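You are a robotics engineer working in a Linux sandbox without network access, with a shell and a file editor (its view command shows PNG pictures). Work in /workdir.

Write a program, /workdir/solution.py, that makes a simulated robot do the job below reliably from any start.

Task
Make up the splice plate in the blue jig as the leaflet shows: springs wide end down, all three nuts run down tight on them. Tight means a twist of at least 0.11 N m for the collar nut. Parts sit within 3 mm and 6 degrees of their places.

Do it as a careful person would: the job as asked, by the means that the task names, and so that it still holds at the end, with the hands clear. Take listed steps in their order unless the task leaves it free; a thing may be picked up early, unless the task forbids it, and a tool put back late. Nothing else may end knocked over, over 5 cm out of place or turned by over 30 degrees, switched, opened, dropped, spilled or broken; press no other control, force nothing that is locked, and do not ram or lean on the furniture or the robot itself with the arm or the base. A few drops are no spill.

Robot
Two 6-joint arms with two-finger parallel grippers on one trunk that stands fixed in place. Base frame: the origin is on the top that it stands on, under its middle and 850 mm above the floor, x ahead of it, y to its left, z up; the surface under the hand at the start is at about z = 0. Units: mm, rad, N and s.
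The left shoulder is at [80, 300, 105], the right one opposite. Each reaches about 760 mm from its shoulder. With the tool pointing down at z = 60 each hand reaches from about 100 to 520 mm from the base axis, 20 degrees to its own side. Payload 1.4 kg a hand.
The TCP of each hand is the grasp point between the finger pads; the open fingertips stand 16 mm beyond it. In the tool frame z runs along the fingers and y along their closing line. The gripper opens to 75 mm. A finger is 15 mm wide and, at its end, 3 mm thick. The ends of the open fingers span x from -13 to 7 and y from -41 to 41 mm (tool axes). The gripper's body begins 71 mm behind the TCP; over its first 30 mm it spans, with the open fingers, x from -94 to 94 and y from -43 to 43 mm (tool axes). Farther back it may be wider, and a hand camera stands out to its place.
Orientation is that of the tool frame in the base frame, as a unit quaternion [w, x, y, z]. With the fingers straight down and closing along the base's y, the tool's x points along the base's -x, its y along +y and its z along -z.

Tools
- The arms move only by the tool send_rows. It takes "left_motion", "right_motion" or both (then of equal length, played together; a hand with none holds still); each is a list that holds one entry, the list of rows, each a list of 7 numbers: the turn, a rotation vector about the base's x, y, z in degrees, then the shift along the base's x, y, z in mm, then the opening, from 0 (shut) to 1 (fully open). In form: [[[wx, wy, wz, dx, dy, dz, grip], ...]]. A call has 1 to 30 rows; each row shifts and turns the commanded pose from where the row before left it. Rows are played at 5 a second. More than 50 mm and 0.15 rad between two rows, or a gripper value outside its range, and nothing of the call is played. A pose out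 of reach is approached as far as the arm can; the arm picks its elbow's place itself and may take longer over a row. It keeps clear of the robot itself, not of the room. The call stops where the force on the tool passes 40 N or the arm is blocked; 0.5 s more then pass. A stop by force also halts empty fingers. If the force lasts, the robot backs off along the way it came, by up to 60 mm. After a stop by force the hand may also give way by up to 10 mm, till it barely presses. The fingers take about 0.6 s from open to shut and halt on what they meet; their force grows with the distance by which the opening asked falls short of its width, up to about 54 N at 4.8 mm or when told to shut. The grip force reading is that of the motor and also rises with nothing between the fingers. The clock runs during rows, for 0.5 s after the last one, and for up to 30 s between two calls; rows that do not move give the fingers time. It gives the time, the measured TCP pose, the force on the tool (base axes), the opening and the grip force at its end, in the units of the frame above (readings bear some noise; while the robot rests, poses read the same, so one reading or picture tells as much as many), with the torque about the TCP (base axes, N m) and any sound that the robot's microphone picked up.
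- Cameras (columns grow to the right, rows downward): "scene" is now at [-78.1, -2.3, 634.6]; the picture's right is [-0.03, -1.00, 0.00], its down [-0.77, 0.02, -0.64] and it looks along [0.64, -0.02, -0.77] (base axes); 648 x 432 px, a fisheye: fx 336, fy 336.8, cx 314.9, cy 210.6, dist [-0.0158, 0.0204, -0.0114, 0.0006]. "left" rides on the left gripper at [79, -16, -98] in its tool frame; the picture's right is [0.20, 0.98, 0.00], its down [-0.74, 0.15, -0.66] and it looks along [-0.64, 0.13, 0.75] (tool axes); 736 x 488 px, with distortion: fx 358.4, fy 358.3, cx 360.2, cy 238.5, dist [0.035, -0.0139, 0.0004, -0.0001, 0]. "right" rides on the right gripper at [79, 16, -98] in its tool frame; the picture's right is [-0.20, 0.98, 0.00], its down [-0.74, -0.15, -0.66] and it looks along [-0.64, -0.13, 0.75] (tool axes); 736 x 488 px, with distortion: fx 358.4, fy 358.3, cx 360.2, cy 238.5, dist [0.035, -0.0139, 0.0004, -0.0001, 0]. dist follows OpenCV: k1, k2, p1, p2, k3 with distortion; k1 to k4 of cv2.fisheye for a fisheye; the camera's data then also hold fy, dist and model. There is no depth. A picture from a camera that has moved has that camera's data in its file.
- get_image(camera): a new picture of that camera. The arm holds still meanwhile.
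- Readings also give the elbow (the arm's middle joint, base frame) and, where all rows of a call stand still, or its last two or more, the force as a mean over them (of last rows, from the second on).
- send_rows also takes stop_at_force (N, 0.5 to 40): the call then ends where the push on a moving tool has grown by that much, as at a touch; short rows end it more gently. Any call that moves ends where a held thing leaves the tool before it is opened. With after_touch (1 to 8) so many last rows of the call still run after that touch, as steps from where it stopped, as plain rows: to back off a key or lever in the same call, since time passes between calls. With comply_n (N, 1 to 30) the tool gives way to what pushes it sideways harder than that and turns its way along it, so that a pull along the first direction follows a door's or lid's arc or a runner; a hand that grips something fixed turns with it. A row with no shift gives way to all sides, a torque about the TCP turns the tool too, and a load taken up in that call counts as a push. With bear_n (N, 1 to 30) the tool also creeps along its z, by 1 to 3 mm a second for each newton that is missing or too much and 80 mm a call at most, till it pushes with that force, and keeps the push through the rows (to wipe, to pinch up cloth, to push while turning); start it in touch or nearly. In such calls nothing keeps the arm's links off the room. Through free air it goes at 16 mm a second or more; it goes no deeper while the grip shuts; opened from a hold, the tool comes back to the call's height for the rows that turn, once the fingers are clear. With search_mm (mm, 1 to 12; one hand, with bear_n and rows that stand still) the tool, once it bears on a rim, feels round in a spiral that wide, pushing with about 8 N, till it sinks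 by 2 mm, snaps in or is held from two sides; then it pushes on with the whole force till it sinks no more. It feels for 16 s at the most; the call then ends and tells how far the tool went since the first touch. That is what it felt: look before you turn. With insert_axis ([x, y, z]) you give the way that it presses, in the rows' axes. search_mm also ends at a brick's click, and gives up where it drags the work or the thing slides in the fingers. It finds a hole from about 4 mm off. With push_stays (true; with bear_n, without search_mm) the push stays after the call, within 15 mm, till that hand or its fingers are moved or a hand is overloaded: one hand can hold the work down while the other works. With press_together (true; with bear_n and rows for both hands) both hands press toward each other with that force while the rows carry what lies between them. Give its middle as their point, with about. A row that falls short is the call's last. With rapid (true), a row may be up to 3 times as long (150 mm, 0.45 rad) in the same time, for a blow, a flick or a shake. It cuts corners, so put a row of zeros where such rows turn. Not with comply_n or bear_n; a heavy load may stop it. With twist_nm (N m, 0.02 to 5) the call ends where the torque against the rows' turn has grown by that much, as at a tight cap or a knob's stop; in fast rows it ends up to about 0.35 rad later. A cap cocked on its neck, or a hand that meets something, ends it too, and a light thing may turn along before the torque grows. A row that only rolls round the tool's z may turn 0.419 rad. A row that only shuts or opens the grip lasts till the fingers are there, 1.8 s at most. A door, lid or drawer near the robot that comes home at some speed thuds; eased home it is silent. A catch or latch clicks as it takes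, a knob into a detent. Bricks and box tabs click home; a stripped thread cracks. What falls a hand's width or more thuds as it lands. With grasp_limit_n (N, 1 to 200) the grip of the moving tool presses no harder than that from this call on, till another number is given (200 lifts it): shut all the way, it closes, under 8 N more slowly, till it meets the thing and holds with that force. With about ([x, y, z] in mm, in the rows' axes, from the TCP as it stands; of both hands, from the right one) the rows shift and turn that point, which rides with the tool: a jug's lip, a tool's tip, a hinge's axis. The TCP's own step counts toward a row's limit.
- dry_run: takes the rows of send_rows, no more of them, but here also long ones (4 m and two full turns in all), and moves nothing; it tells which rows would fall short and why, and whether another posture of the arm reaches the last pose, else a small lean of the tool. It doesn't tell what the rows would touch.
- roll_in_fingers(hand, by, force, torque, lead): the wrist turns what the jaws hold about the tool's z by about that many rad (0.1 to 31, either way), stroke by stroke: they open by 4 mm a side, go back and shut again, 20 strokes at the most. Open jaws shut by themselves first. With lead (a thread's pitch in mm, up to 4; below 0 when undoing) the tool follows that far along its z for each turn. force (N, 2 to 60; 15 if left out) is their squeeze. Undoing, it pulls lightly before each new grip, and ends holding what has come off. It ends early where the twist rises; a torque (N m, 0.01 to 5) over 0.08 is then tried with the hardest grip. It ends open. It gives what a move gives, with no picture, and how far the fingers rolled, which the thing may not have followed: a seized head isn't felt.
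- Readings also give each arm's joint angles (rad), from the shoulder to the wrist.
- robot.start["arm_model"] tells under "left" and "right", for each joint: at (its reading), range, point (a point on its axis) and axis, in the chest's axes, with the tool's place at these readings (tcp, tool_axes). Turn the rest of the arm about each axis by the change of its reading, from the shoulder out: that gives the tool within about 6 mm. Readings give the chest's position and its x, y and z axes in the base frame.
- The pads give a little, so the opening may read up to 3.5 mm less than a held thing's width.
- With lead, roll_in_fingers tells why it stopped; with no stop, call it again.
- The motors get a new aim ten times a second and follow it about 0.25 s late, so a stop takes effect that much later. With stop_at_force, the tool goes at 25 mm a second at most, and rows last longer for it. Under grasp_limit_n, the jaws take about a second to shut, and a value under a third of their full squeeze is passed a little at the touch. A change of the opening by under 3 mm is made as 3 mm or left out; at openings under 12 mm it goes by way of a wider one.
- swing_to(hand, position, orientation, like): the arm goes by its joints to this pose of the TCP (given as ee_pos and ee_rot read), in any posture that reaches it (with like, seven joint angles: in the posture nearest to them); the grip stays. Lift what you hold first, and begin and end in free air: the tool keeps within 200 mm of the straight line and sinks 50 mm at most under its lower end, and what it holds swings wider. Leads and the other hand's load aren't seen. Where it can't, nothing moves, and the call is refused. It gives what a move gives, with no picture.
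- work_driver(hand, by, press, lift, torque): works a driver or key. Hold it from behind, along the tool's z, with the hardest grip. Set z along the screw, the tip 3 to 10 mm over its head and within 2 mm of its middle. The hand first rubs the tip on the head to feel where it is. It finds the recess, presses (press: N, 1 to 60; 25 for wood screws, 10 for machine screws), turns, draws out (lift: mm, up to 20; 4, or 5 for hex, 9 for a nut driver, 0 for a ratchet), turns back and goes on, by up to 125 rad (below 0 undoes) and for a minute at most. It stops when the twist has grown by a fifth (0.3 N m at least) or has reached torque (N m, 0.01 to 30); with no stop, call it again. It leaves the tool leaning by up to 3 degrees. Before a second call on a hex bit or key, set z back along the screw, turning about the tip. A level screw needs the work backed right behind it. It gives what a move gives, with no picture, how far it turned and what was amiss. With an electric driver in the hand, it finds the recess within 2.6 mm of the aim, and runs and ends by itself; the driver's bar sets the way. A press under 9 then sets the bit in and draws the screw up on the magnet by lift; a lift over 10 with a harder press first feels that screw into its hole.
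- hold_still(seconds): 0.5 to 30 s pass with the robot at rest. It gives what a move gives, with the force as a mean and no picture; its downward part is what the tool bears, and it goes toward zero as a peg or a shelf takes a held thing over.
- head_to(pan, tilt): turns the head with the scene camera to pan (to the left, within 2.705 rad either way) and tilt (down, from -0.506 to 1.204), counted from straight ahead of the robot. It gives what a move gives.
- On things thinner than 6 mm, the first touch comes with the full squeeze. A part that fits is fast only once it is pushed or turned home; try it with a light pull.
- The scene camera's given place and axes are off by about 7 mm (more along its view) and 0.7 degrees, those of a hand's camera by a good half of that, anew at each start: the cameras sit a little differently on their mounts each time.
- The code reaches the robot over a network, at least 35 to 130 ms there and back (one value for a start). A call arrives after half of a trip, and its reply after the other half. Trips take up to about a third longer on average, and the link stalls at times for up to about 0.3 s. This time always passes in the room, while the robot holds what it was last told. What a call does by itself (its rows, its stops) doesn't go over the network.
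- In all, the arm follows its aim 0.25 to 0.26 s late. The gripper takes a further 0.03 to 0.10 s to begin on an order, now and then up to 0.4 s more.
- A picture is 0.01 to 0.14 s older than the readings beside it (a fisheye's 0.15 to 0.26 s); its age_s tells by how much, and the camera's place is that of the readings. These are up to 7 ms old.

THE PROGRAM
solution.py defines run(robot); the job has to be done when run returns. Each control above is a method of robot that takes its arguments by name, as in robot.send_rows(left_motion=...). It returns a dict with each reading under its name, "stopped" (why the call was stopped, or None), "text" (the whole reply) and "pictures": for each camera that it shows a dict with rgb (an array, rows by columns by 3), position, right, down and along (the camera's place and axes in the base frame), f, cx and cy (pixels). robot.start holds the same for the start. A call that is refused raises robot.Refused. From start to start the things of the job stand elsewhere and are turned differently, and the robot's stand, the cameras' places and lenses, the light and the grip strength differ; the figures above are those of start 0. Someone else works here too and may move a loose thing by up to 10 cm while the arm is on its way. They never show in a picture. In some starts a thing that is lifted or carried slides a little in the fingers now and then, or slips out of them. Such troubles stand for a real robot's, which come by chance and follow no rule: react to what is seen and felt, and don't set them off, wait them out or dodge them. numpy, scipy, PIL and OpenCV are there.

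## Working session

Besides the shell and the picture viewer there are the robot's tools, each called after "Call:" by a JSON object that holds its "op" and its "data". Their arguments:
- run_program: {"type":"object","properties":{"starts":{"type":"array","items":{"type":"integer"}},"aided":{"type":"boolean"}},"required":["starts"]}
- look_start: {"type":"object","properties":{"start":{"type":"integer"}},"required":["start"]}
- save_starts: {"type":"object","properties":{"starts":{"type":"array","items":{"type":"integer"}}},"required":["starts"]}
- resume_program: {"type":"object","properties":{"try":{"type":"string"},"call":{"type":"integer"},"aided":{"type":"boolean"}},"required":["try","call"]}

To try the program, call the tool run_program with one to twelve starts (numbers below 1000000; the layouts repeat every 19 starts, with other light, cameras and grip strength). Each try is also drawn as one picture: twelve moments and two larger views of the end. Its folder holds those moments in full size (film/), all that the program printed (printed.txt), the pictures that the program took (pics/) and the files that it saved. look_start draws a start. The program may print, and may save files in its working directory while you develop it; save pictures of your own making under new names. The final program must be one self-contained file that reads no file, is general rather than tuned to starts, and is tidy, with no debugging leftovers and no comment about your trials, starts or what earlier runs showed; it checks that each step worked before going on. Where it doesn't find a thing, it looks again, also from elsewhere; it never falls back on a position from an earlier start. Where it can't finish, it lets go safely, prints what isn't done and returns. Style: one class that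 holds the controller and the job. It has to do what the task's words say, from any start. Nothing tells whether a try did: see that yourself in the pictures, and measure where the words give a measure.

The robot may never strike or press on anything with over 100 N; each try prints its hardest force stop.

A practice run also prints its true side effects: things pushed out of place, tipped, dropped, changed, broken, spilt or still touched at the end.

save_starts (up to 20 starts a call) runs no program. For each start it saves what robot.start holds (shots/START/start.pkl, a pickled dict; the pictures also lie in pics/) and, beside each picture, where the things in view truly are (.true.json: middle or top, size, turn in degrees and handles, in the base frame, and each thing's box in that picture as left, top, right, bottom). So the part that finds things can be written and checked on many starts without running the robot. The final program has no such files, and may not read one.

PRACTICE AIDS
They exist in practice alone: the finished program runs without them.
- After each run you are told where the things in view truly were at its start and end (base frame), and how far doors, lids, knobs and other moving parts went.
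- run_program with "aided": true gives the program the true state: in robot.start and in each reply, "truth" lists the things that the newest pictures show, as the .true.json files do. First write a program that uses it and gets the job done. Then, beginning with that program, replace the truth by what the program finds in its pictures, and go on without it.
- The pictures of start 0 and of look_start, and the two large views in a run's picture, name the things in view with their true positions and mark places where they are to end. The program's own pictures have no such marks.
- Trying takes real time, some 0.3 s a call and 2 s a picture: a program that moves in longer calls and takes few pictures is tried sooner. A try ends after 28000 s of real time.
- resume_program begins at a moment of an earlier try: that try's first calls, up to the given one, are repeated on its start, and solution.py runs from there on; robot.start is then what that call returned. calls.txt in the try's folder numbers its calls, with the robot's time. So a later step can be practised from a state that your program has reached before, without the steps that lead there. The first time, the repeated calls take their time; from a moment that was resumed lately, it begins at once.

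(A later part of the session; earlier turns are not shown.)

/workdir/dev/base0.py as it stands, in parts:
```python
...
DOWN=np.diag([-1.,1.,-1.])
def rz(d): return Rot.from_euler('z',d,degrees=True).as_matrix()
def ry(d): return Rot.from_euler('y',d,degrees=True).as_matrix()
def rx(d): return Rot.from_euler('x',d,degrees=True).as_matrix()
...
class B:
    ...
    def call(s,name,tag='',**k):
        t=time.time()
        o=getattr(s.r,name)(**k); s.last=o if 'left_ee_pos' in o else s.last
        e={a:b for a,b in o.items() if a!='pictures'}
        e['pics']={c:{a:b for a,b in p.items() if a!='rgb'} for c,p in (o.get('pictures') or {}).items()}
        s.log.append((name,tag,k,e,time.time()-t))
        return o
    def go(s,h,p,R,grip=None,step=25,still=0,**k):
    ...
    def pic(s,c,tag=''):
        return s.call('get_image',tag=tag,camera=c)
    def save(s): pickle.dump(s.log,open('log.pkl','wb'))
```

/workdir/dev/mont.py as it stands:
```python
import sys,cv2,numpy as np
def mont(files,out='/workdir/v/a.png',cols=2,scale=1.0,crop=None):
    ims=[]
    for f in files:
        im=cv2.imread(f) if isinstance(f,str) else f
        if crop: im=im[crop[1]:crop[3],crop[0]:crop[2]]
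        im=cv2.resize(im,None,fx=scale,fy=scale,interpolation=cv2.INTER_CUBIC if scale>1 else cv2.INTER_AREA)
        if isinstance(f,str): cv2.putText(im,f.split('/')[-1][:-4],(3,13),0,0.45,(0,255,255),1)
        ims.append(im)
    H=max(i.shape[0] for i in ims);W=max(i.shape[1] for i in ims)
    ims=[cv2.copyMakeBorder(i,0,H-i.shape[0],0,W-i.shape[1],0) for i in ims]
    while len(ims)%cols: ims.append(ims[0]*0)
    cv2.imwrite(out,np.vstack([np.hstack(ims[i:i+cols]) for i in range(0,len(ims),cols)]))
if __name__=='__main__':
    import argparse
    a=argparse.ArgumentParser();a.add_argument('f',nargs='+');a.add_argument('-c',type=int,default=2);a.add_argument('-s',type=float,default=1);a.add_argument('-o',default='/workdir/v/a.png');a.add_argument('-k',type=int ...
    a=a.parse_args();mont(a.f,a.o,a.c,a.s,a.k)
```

View /workdir/v/a.png

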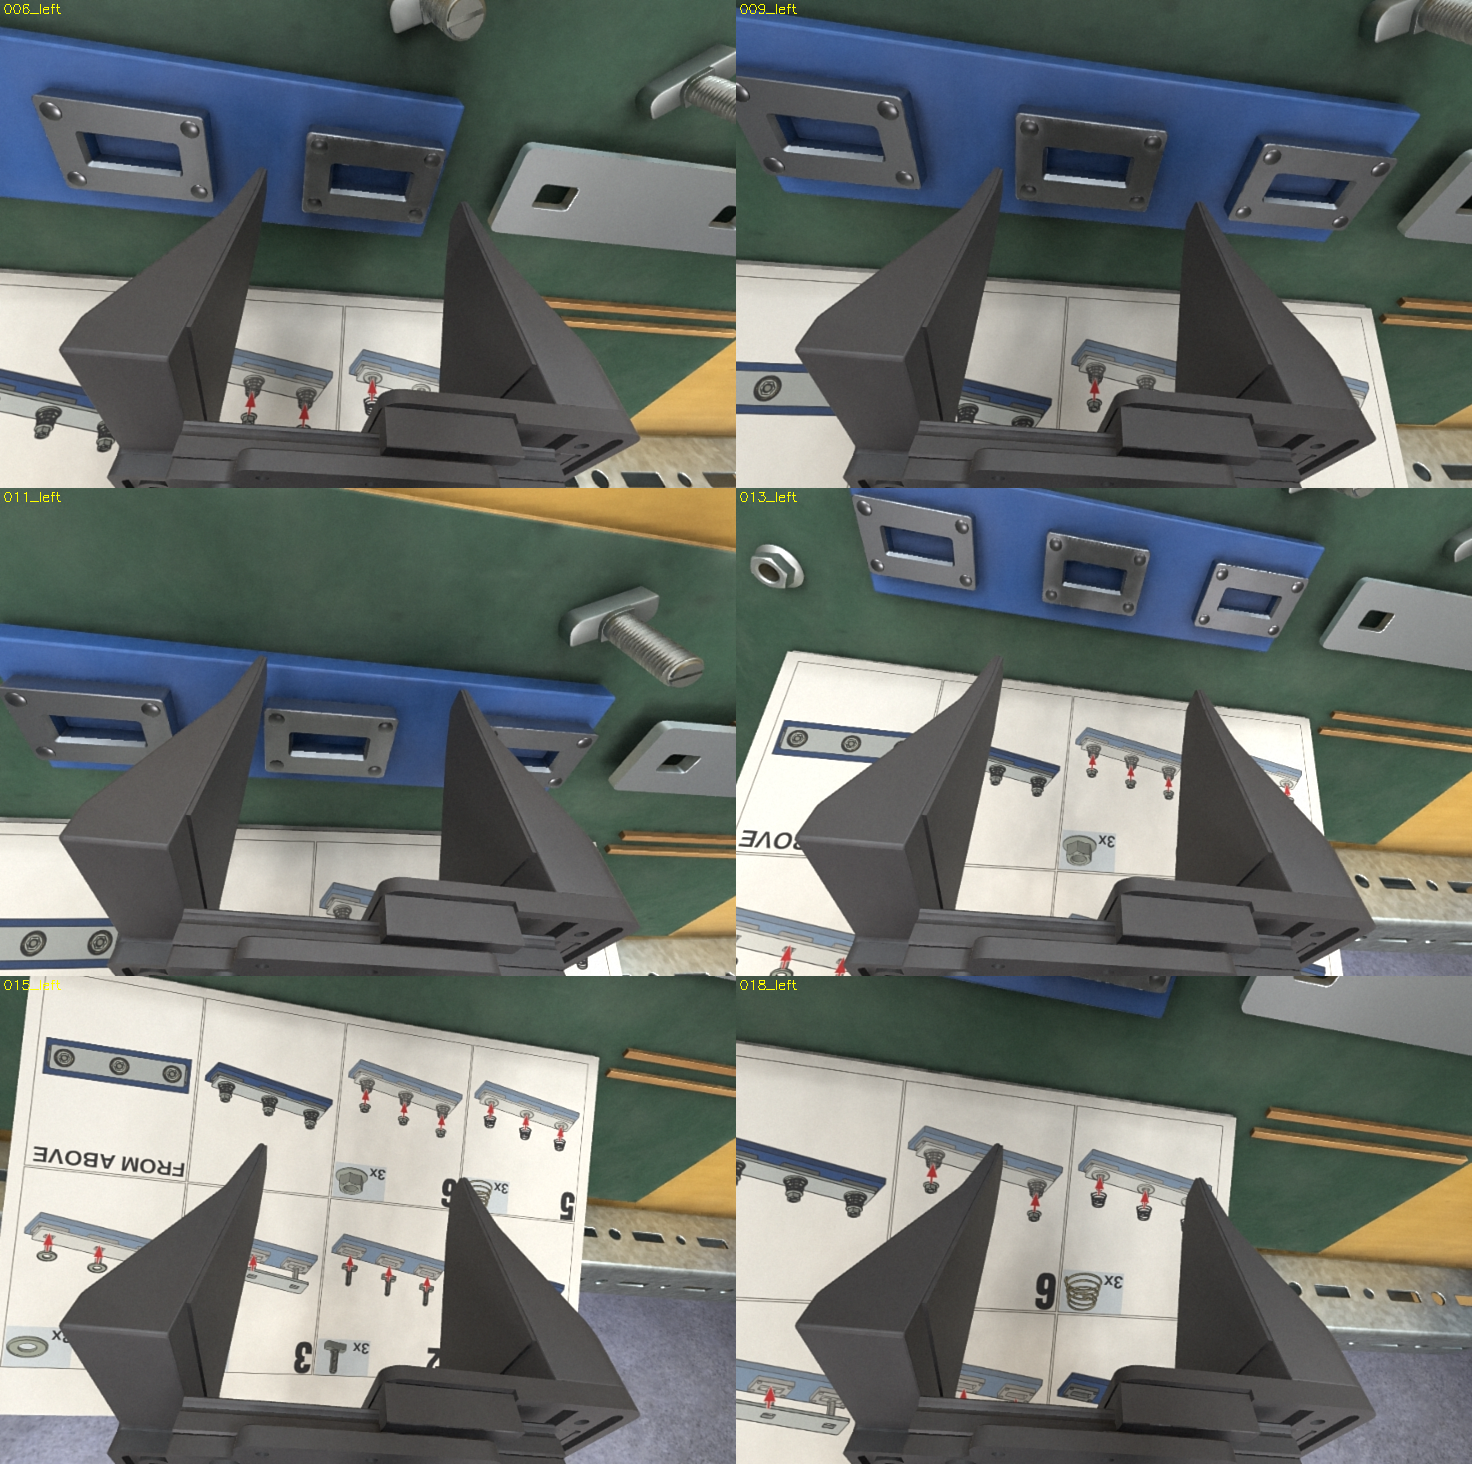

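View /workdir/v/b.png

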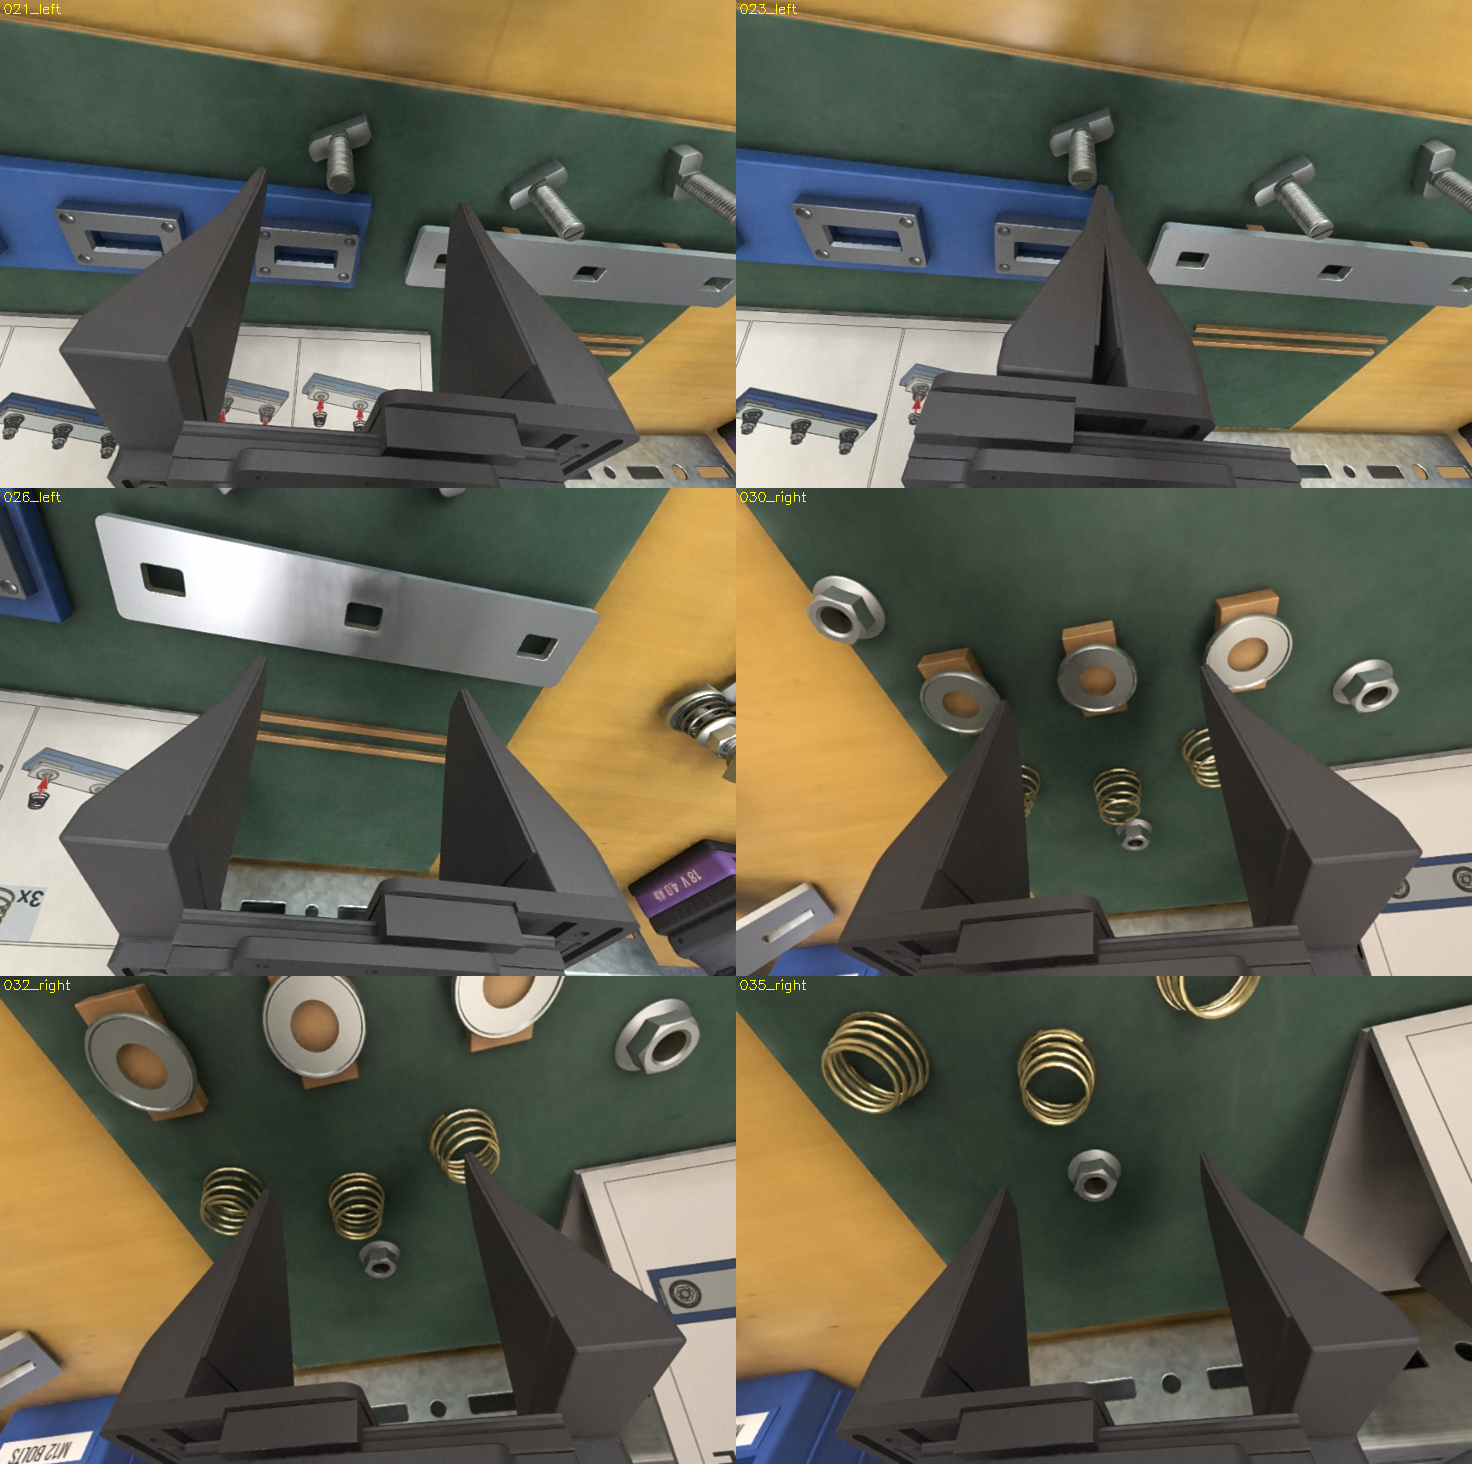

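```bash
cd /workdir && python3 -c "
import cv2,numpy as np,sys
sys.path.insert(0,'dev')
from mont import mont
P='runs/003_start0/pics/'
def c(f,x,y,w=140,h=110,rot=False):
    im=cv2.imread(P+f+'.png')[y:y+h,x:x+w]
    im=cv2.resize(im,(490,385),interpolation=cv2.INTER_CUBIC)
    return im[::-1,::-1] if rot else im
mont([c('011_left',555,85,160,126,1),c('009_left',270,100,170,134,1),c('030_right',290,125,rot=1),c('035_right',270,40,rot=1),c('032_right',595,10,rot=1),c('018_left',100,130,rot=1),c('018_left',330,160,rot=1),c('015_left',0,230,180,141,1),c('018_left',0,150,160,126,1)],cols=3)
"
```

```text
(no output)
```

View /workdir/v/a.png

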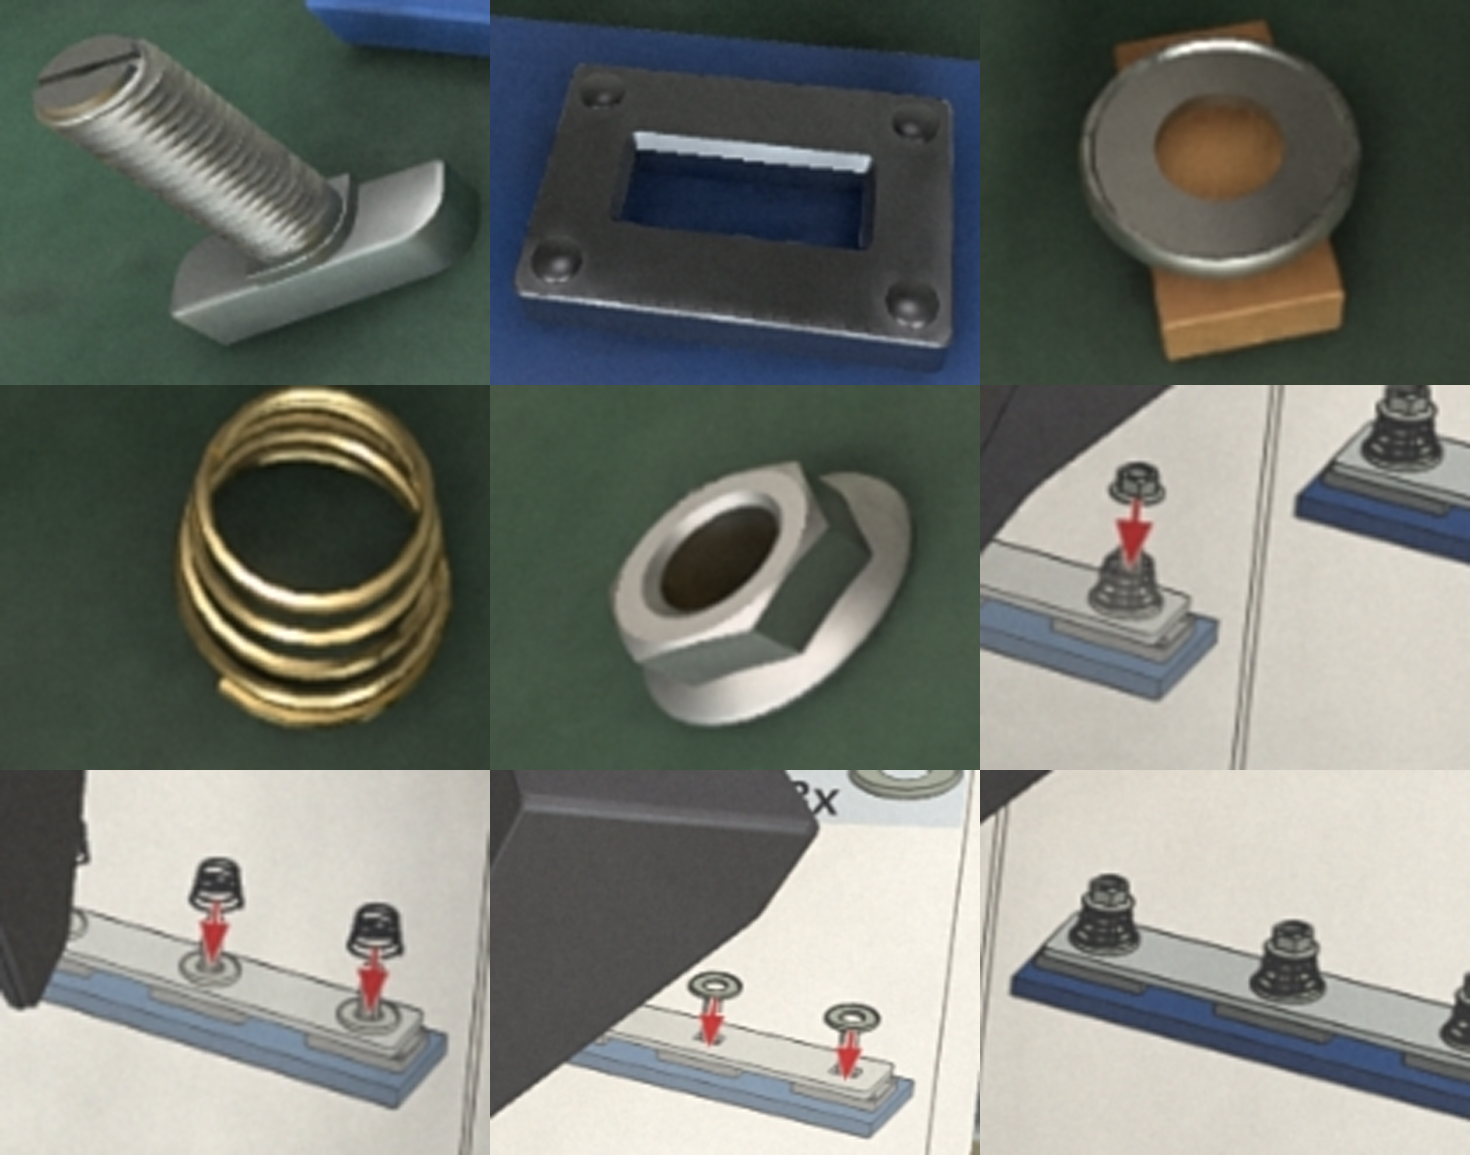

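```bash
cd /workdir
python3 -c "
import pickle
L=pickle.load(open('runs/003_start0/log.pkl','rb'))
for n,t,k,e,dt in L[:12]:
    print(n,round(dt,2))
n,t,k,e,dt=L[7]
print(e)
"; cat runs/003_start0/pics/009_left.json
```

```text
send_rows 1.13
send_rows 1.92
get_image 1.24
send_rows 0.94
send_rows 1.25
get_image 1.06
send_rows 1.69
get_image 1.56
send_rows 1.24
get_image 1.06
send_rows 1.99
get_image 1.09
{'stopped': None, 'text': 'taken', 'taken': '', 'truth': [{'name': 'splice plate', 'centre': [280.0, 393.0, 27.0], 'size': [250.0, 48.0, 6.0], 'yaw': -90.0, 'tilt': 0, 'foot_top_z': [24.0, 30.0]}, {'name': 'bare bolt', 'centre': [224.0, 330.0, 38.0], 'size': [34.0, 12.0, 52.0], 'yaw': 135.0, 'tilt': 0, 'foot_top_z': [12.0, 64.0]}, {'name': 'dished washer', 'centre': [280.0, -155.0, 23.0], 'size': [36.0, 36.0, 3.0], 'yaw': -90.0, 'tilt': 0, 'foot_top_z': [21.0, 24.0]}, {'name': 'cone spring', 'centre': [344.0, -168.0, 23.0], 'size': [33.0, 31.0, 22.0], 'yaw': -151.0, 'tilt': 0, 'foot_top_z': [12.0, 34.0]}, {'name': 'bare bolt', 'centre': [206.0, 414.0, 38.0], 'size': [34.0, 12.0, 52.0], 'yaw': -150.0, 'tilt': 0, 'foot_top_z': [12.0, 64.0]}, {'name': 'dished washer', 'centre': [280.0, -220.0, 23.0], 'size': [36.0, 36.0, 3.0], 'yaw': -90.0, 'tilt': 0, 'foot_top_z': [21.0, 24.0]}, {'name': 'cone spring', 'centre': [369.0, -224.0, 23.0], 'size': [33.0, 31.0, 22.0], 'yaw': 128.0, 'tilt': 0, 'foot_top_z': [12.0, 34.0]}, {'name': 'bare bolt', 'centre': [210.0, 212.0, 38.0], 'size': [34.0, 12.0, 52.0], 'yaw': 118.0, 'tilt': 0, 'foot_top_z': [12.0, 64.0]}, {'name': 'dished washer', 'centre': [280.0, -285.0, 23.0], 'size': [36.0, 36.0, 3.0], 'yaw': -90.0, 'tilt': 0, 'foot_top_z': [21.0, 24.0]}, {'name': 'cone spring', 'centre': [350.0, -285.0, 23.0], 'size': [33.0, 31.0, 22.0], 'yaw':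 -90.0, 'tilt': 0, 'foot_top_z': [12.0, 34.0]}, {'name': 'collar nut', 'centre': [315.0, -95.0, 19.0], 'size': [26.0, 25.0, 13.0], 'yaw': 154.0, 'tilt': 0, 'foot_top_z': [12.0, 25.0]}, {'name': 'collar nut', 'centre': [420.0, -220.0, 19.0], 'size': [26.0, 25.0, 13.0], 'yaw': -90.0, 'tilt': 0, 'foot_top_z': [12.0, 25.0]}, {'name': 'collar nut', 'centre': [232.0, -313.0, 19.0], 'size': [26.0, 25.0, 13.0], 'yaw': 175.0, 'tilt': 0, 'foot_top_z': [12.0, 25.0]}, {'name': 'bolt jig', 'centre': [280.0, 100.0, 24.0], 'size': [270.0, 72.0, 24.0], 'yaw': -90.0, 'tilt': 0, 'foot_top_z': [12.0, 36.0]}, {'name': 'green kit board', 'centre': [375.0, 100.0, 12.0], 'size': [850.0, 390.0, 24.0], 'yaw': -90.0, 'tilt': 0, 'foot_top_z': [0.0, 24.0]}, {'name': 'leaflet', 'centre': [473.0, 100.0, 145.0], 'size': [420.0, 193.0, 265.0], 'yaw': -90.0, 'tilt': 0, 'foot_top_z': [12.0, 277.0]}], 'pics': {'left': {'position': array([200.3,  86. , 167.5]), 'right': array([-0.1883,  0.982 , -0.0093]), 'down': array([0.7381, 0.1478, 0.6583]), 'along': array([ 0.6479,  0.117 , -0.7527]), 'f': 358.4, 'cx': 360.2, 'cy': 238.5, 'fy': 358.3, 'dist': array([ 0.035 , -0.0139,  0.0004, -0.0001,  0.    ]), 'model': 'radial', 'age_s': 0.131}}}
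{"position": [200.3, 86.0, 167.5], "right": [-0.1883, 0.982, -0.0093], "down": [0.7381, 0.1478, 0.6583], "along": [0.6479, 0.117, -0.7527], "f": 358.4, "cx": 360.2, "cy": 238.5, "fy": 358.3, "dist": [0.035, -0.0139, 0.0004, -0.0001, 0], "model": "radial", "age_s": 0.131}
```

```bash
cd /workdir && cat > dev/vis0.py <<'EOF'
import numpy as np, cv2, json
from scipy.spatial.transform import Rotation as Rot
from scipy.optimize import least_squares
class Cam:
    def __init__(s,d):
        s.d=d; s.p=np.array(d['position'],float); R=np.array([d['right'],d['down'],d['along']],float).T
        u,_,vt=np.linalg.svd(R); s.R=u@vt
        s.f=np.array([d['f'],d['fy']]); s.c=np.array([d['cx'],d['cy']]); s.k=np.array(d['dist'],float)
    def moved(s,x):
        o=Cam.__new__(Cam); o.__dict__=dict(s.__dict__); o.p=s.p+x[:3]; o.R=Rot.from_rotvec(np.radians(x[3:6])).as_matrix()@s.R; return o
    def proj(s,P):
        q=(np.asarray(P,float)-s.p)@s.R; x=q[...,0]/q[...,2]; y=q[...,1]/q[...,2]; r2=x*x+y*y
        k1,k2,p1,p2,k3=s.k; r2=np.minimum(r2,2.5); g=1+r2*(k1+r2*(k2+r2*k3))
        return np.stack([x*g+2*p1*x*y+p2*(r2+2*x*x),y*g+p1*(r2+2*y*y)+2*p2*x*y],-1)*s.f+s.c
    def ray(s,uv):
        K=np.array([[s.f[0],0,s.c[0]],[0,s.f[1],s.c[1]],[0,0,1]])
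        q=cv2.undistortPoints(np.asarray(uv,float).reshape(-1,1,2),K,s.k).reshape(-1,2)
        return np.c_[q,np.ones(len(q))]@s.R.T
    def hit(s,uv,z):
        r=s.ray(uv); return s.p+r*((z-s.p[2])/r[:,2])[:,None]
def load(f):
    return cv2.imread(f+'.png'),Cam(json.load(open(f+'.json')))
def rect(im,cam,x0,x1,y0,y1,z,k=4):
    X,Y=np.meshgrid(np.arange(x1,x0,-1/k),np.arange(y1,y0,-1/k),indexing='ij')
    uv=cam.proj(np.stack([X,Y,X*0+z],-1)).astype(np.float32)
    return cv2.remap(im,uv[...,0],uv[...,1],cv2.INTER_CUBIC)
EOF
python3 -c "
import sys; sys.path.insert(0,'dev')
from vis0 import *
from mont import mont
o=[]
for f in ['009','013']:
    im,c=load('runs/003_start0/pics/'+f+'_left')
    r=rect(im,c,220,340,-60,300,36,4)
    for x in range(220,340,10): cv2.line(r,(0,(340-x)*4),(12 if x%50 else 30,(340-x)*4),(0,255,255))
    for y in range(-60,300,10): cv2.line(r,((300-y)*4,0),((300-y)*4,12 if y%50 else 30),(0,255,255))
    cv2.drawMarker(r,(800,240),(0,0,255))
    o.append(r)
mont(o,cols=1)
"
```

```text
(no output)
```

View /workdir/v/a.png

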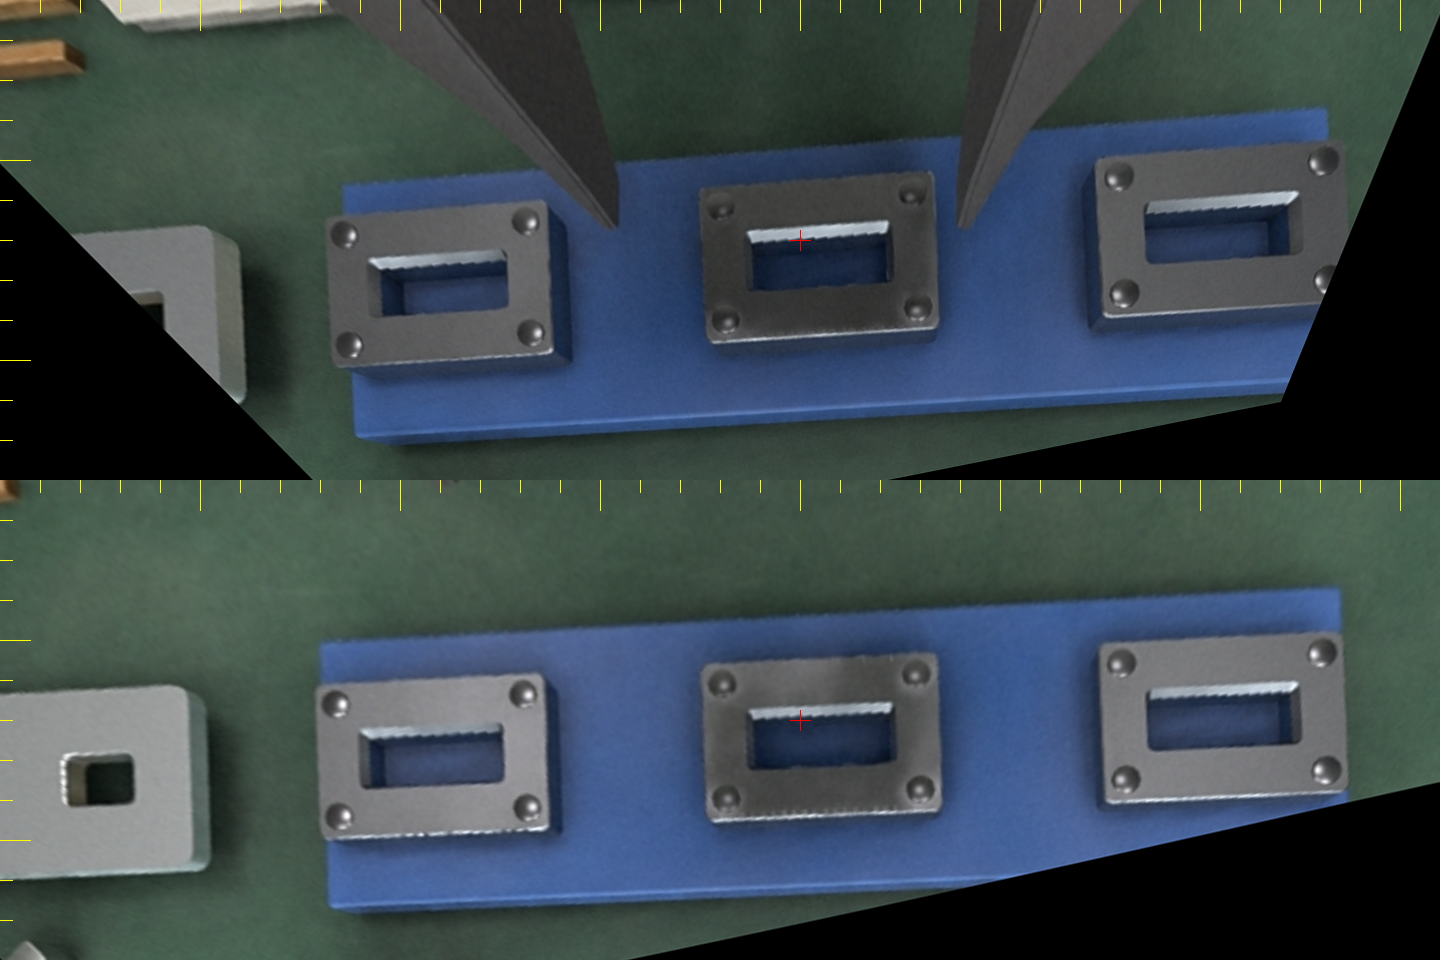

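```bash
cd /workdir && cat dev/base0.py > solution.py && cat >> solution.py <<'EOF'
def run(robot):
    b=B(robot)
    T={t['name']:t for t in robot.start['truth']}
    J=np.array(T['bolt jig']['centre']); J[2]=0
    def v(h,p,yaw=0,tilt=0,side=0,n=1):
        b.go(h,J+p,rz(yaw)@ry(-tilt)@rx(side)@DOWN,still=3); b.pic(h)
    try:
        b.go('left',[250,300,150],DOWN)
        for p,yaw,tilt,side in [((0,100,130),0,0,0),((0,0,130),0,0,0),((0,-80,110),0,0,0),((0,0,130),0,0,0),((0,0,90),0,0,0),((0,0,130),0,0,0),((0,0,100),-45,0,0),((0,0,100),-90,0,0),((0,0,100),-45,0,0),((0,0,100),0,0,0),((0,0,100),45,0,0),((0,0,100),0,0,0),
            ((-20,0,110),0,25,0),((0,0,110),0,0,25),((0,0,110),0,0,-25),((-20,-80,120),-45,30,0),((-50,100,130),0,0,0),((0,200,130),0,0,0),((0,300,130),0,0,0),((100,330,130),0,0,0),((100,400,130),30,25,0),((0,200,180),0,0,0)]:
            v('left',np.array(p),yaw,tilt,side)
        print('small steps')
        p=J+[0,250,100]; b.go('left',p,DOWN,still=5)
        for d in [(0,0,0),(0,0,0),(1,0,0),(1,0,0),(1,0,0),(-1,0,0),(-1,0,0),(-1,0,0),(0,1,0),(0,1,0),(0,-1,0),(0,-1,0),(0,0,-1),(0,0,-1),(0,0,-1),(0,0,1),(0,0,1)]:
            p=p+d; b.go('left',p,DOWN,still=2)
        o=b.call('hold_still',seconds=3); print(np.array(o['left_ee_pos'])-p)
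        for p,yaw,tilt,side in [((0,-320,130),0,0,0),((0,-320,70),0,0,0),((0,-255,70),0,0,0),((0,-200,130),0,0,0),((0,-100,110),0,0,0),((0,-100,110),45,0,0),((0,-100,110),80,0,0),((0,-50,110),55,30,0),((0,-100,110),20,0,0),((0,-200,130),0,0,0)]:
            v('right',np.array(p),yaw,tilt,side)
        b.go('right',[220,-200,170],rz(90)@ry(-40)@DOWN)
        b.go('left',[220,20,130],DOWN)
        b.go('right',[220,-90,170],rz(90)@ry(-40)@DOWN);b.pic('right')
        b.go('left',[220,20,130],DOWN,grip=0);b.pic('right');b.pic('left')
        b.go('left',[220,20,130],rz(-60)@DOWN,grip=0.3);b.pic('right');b.pic('left');b.pic('scene')
    finally: b.save()
EOF
```

```text
(no output)
```

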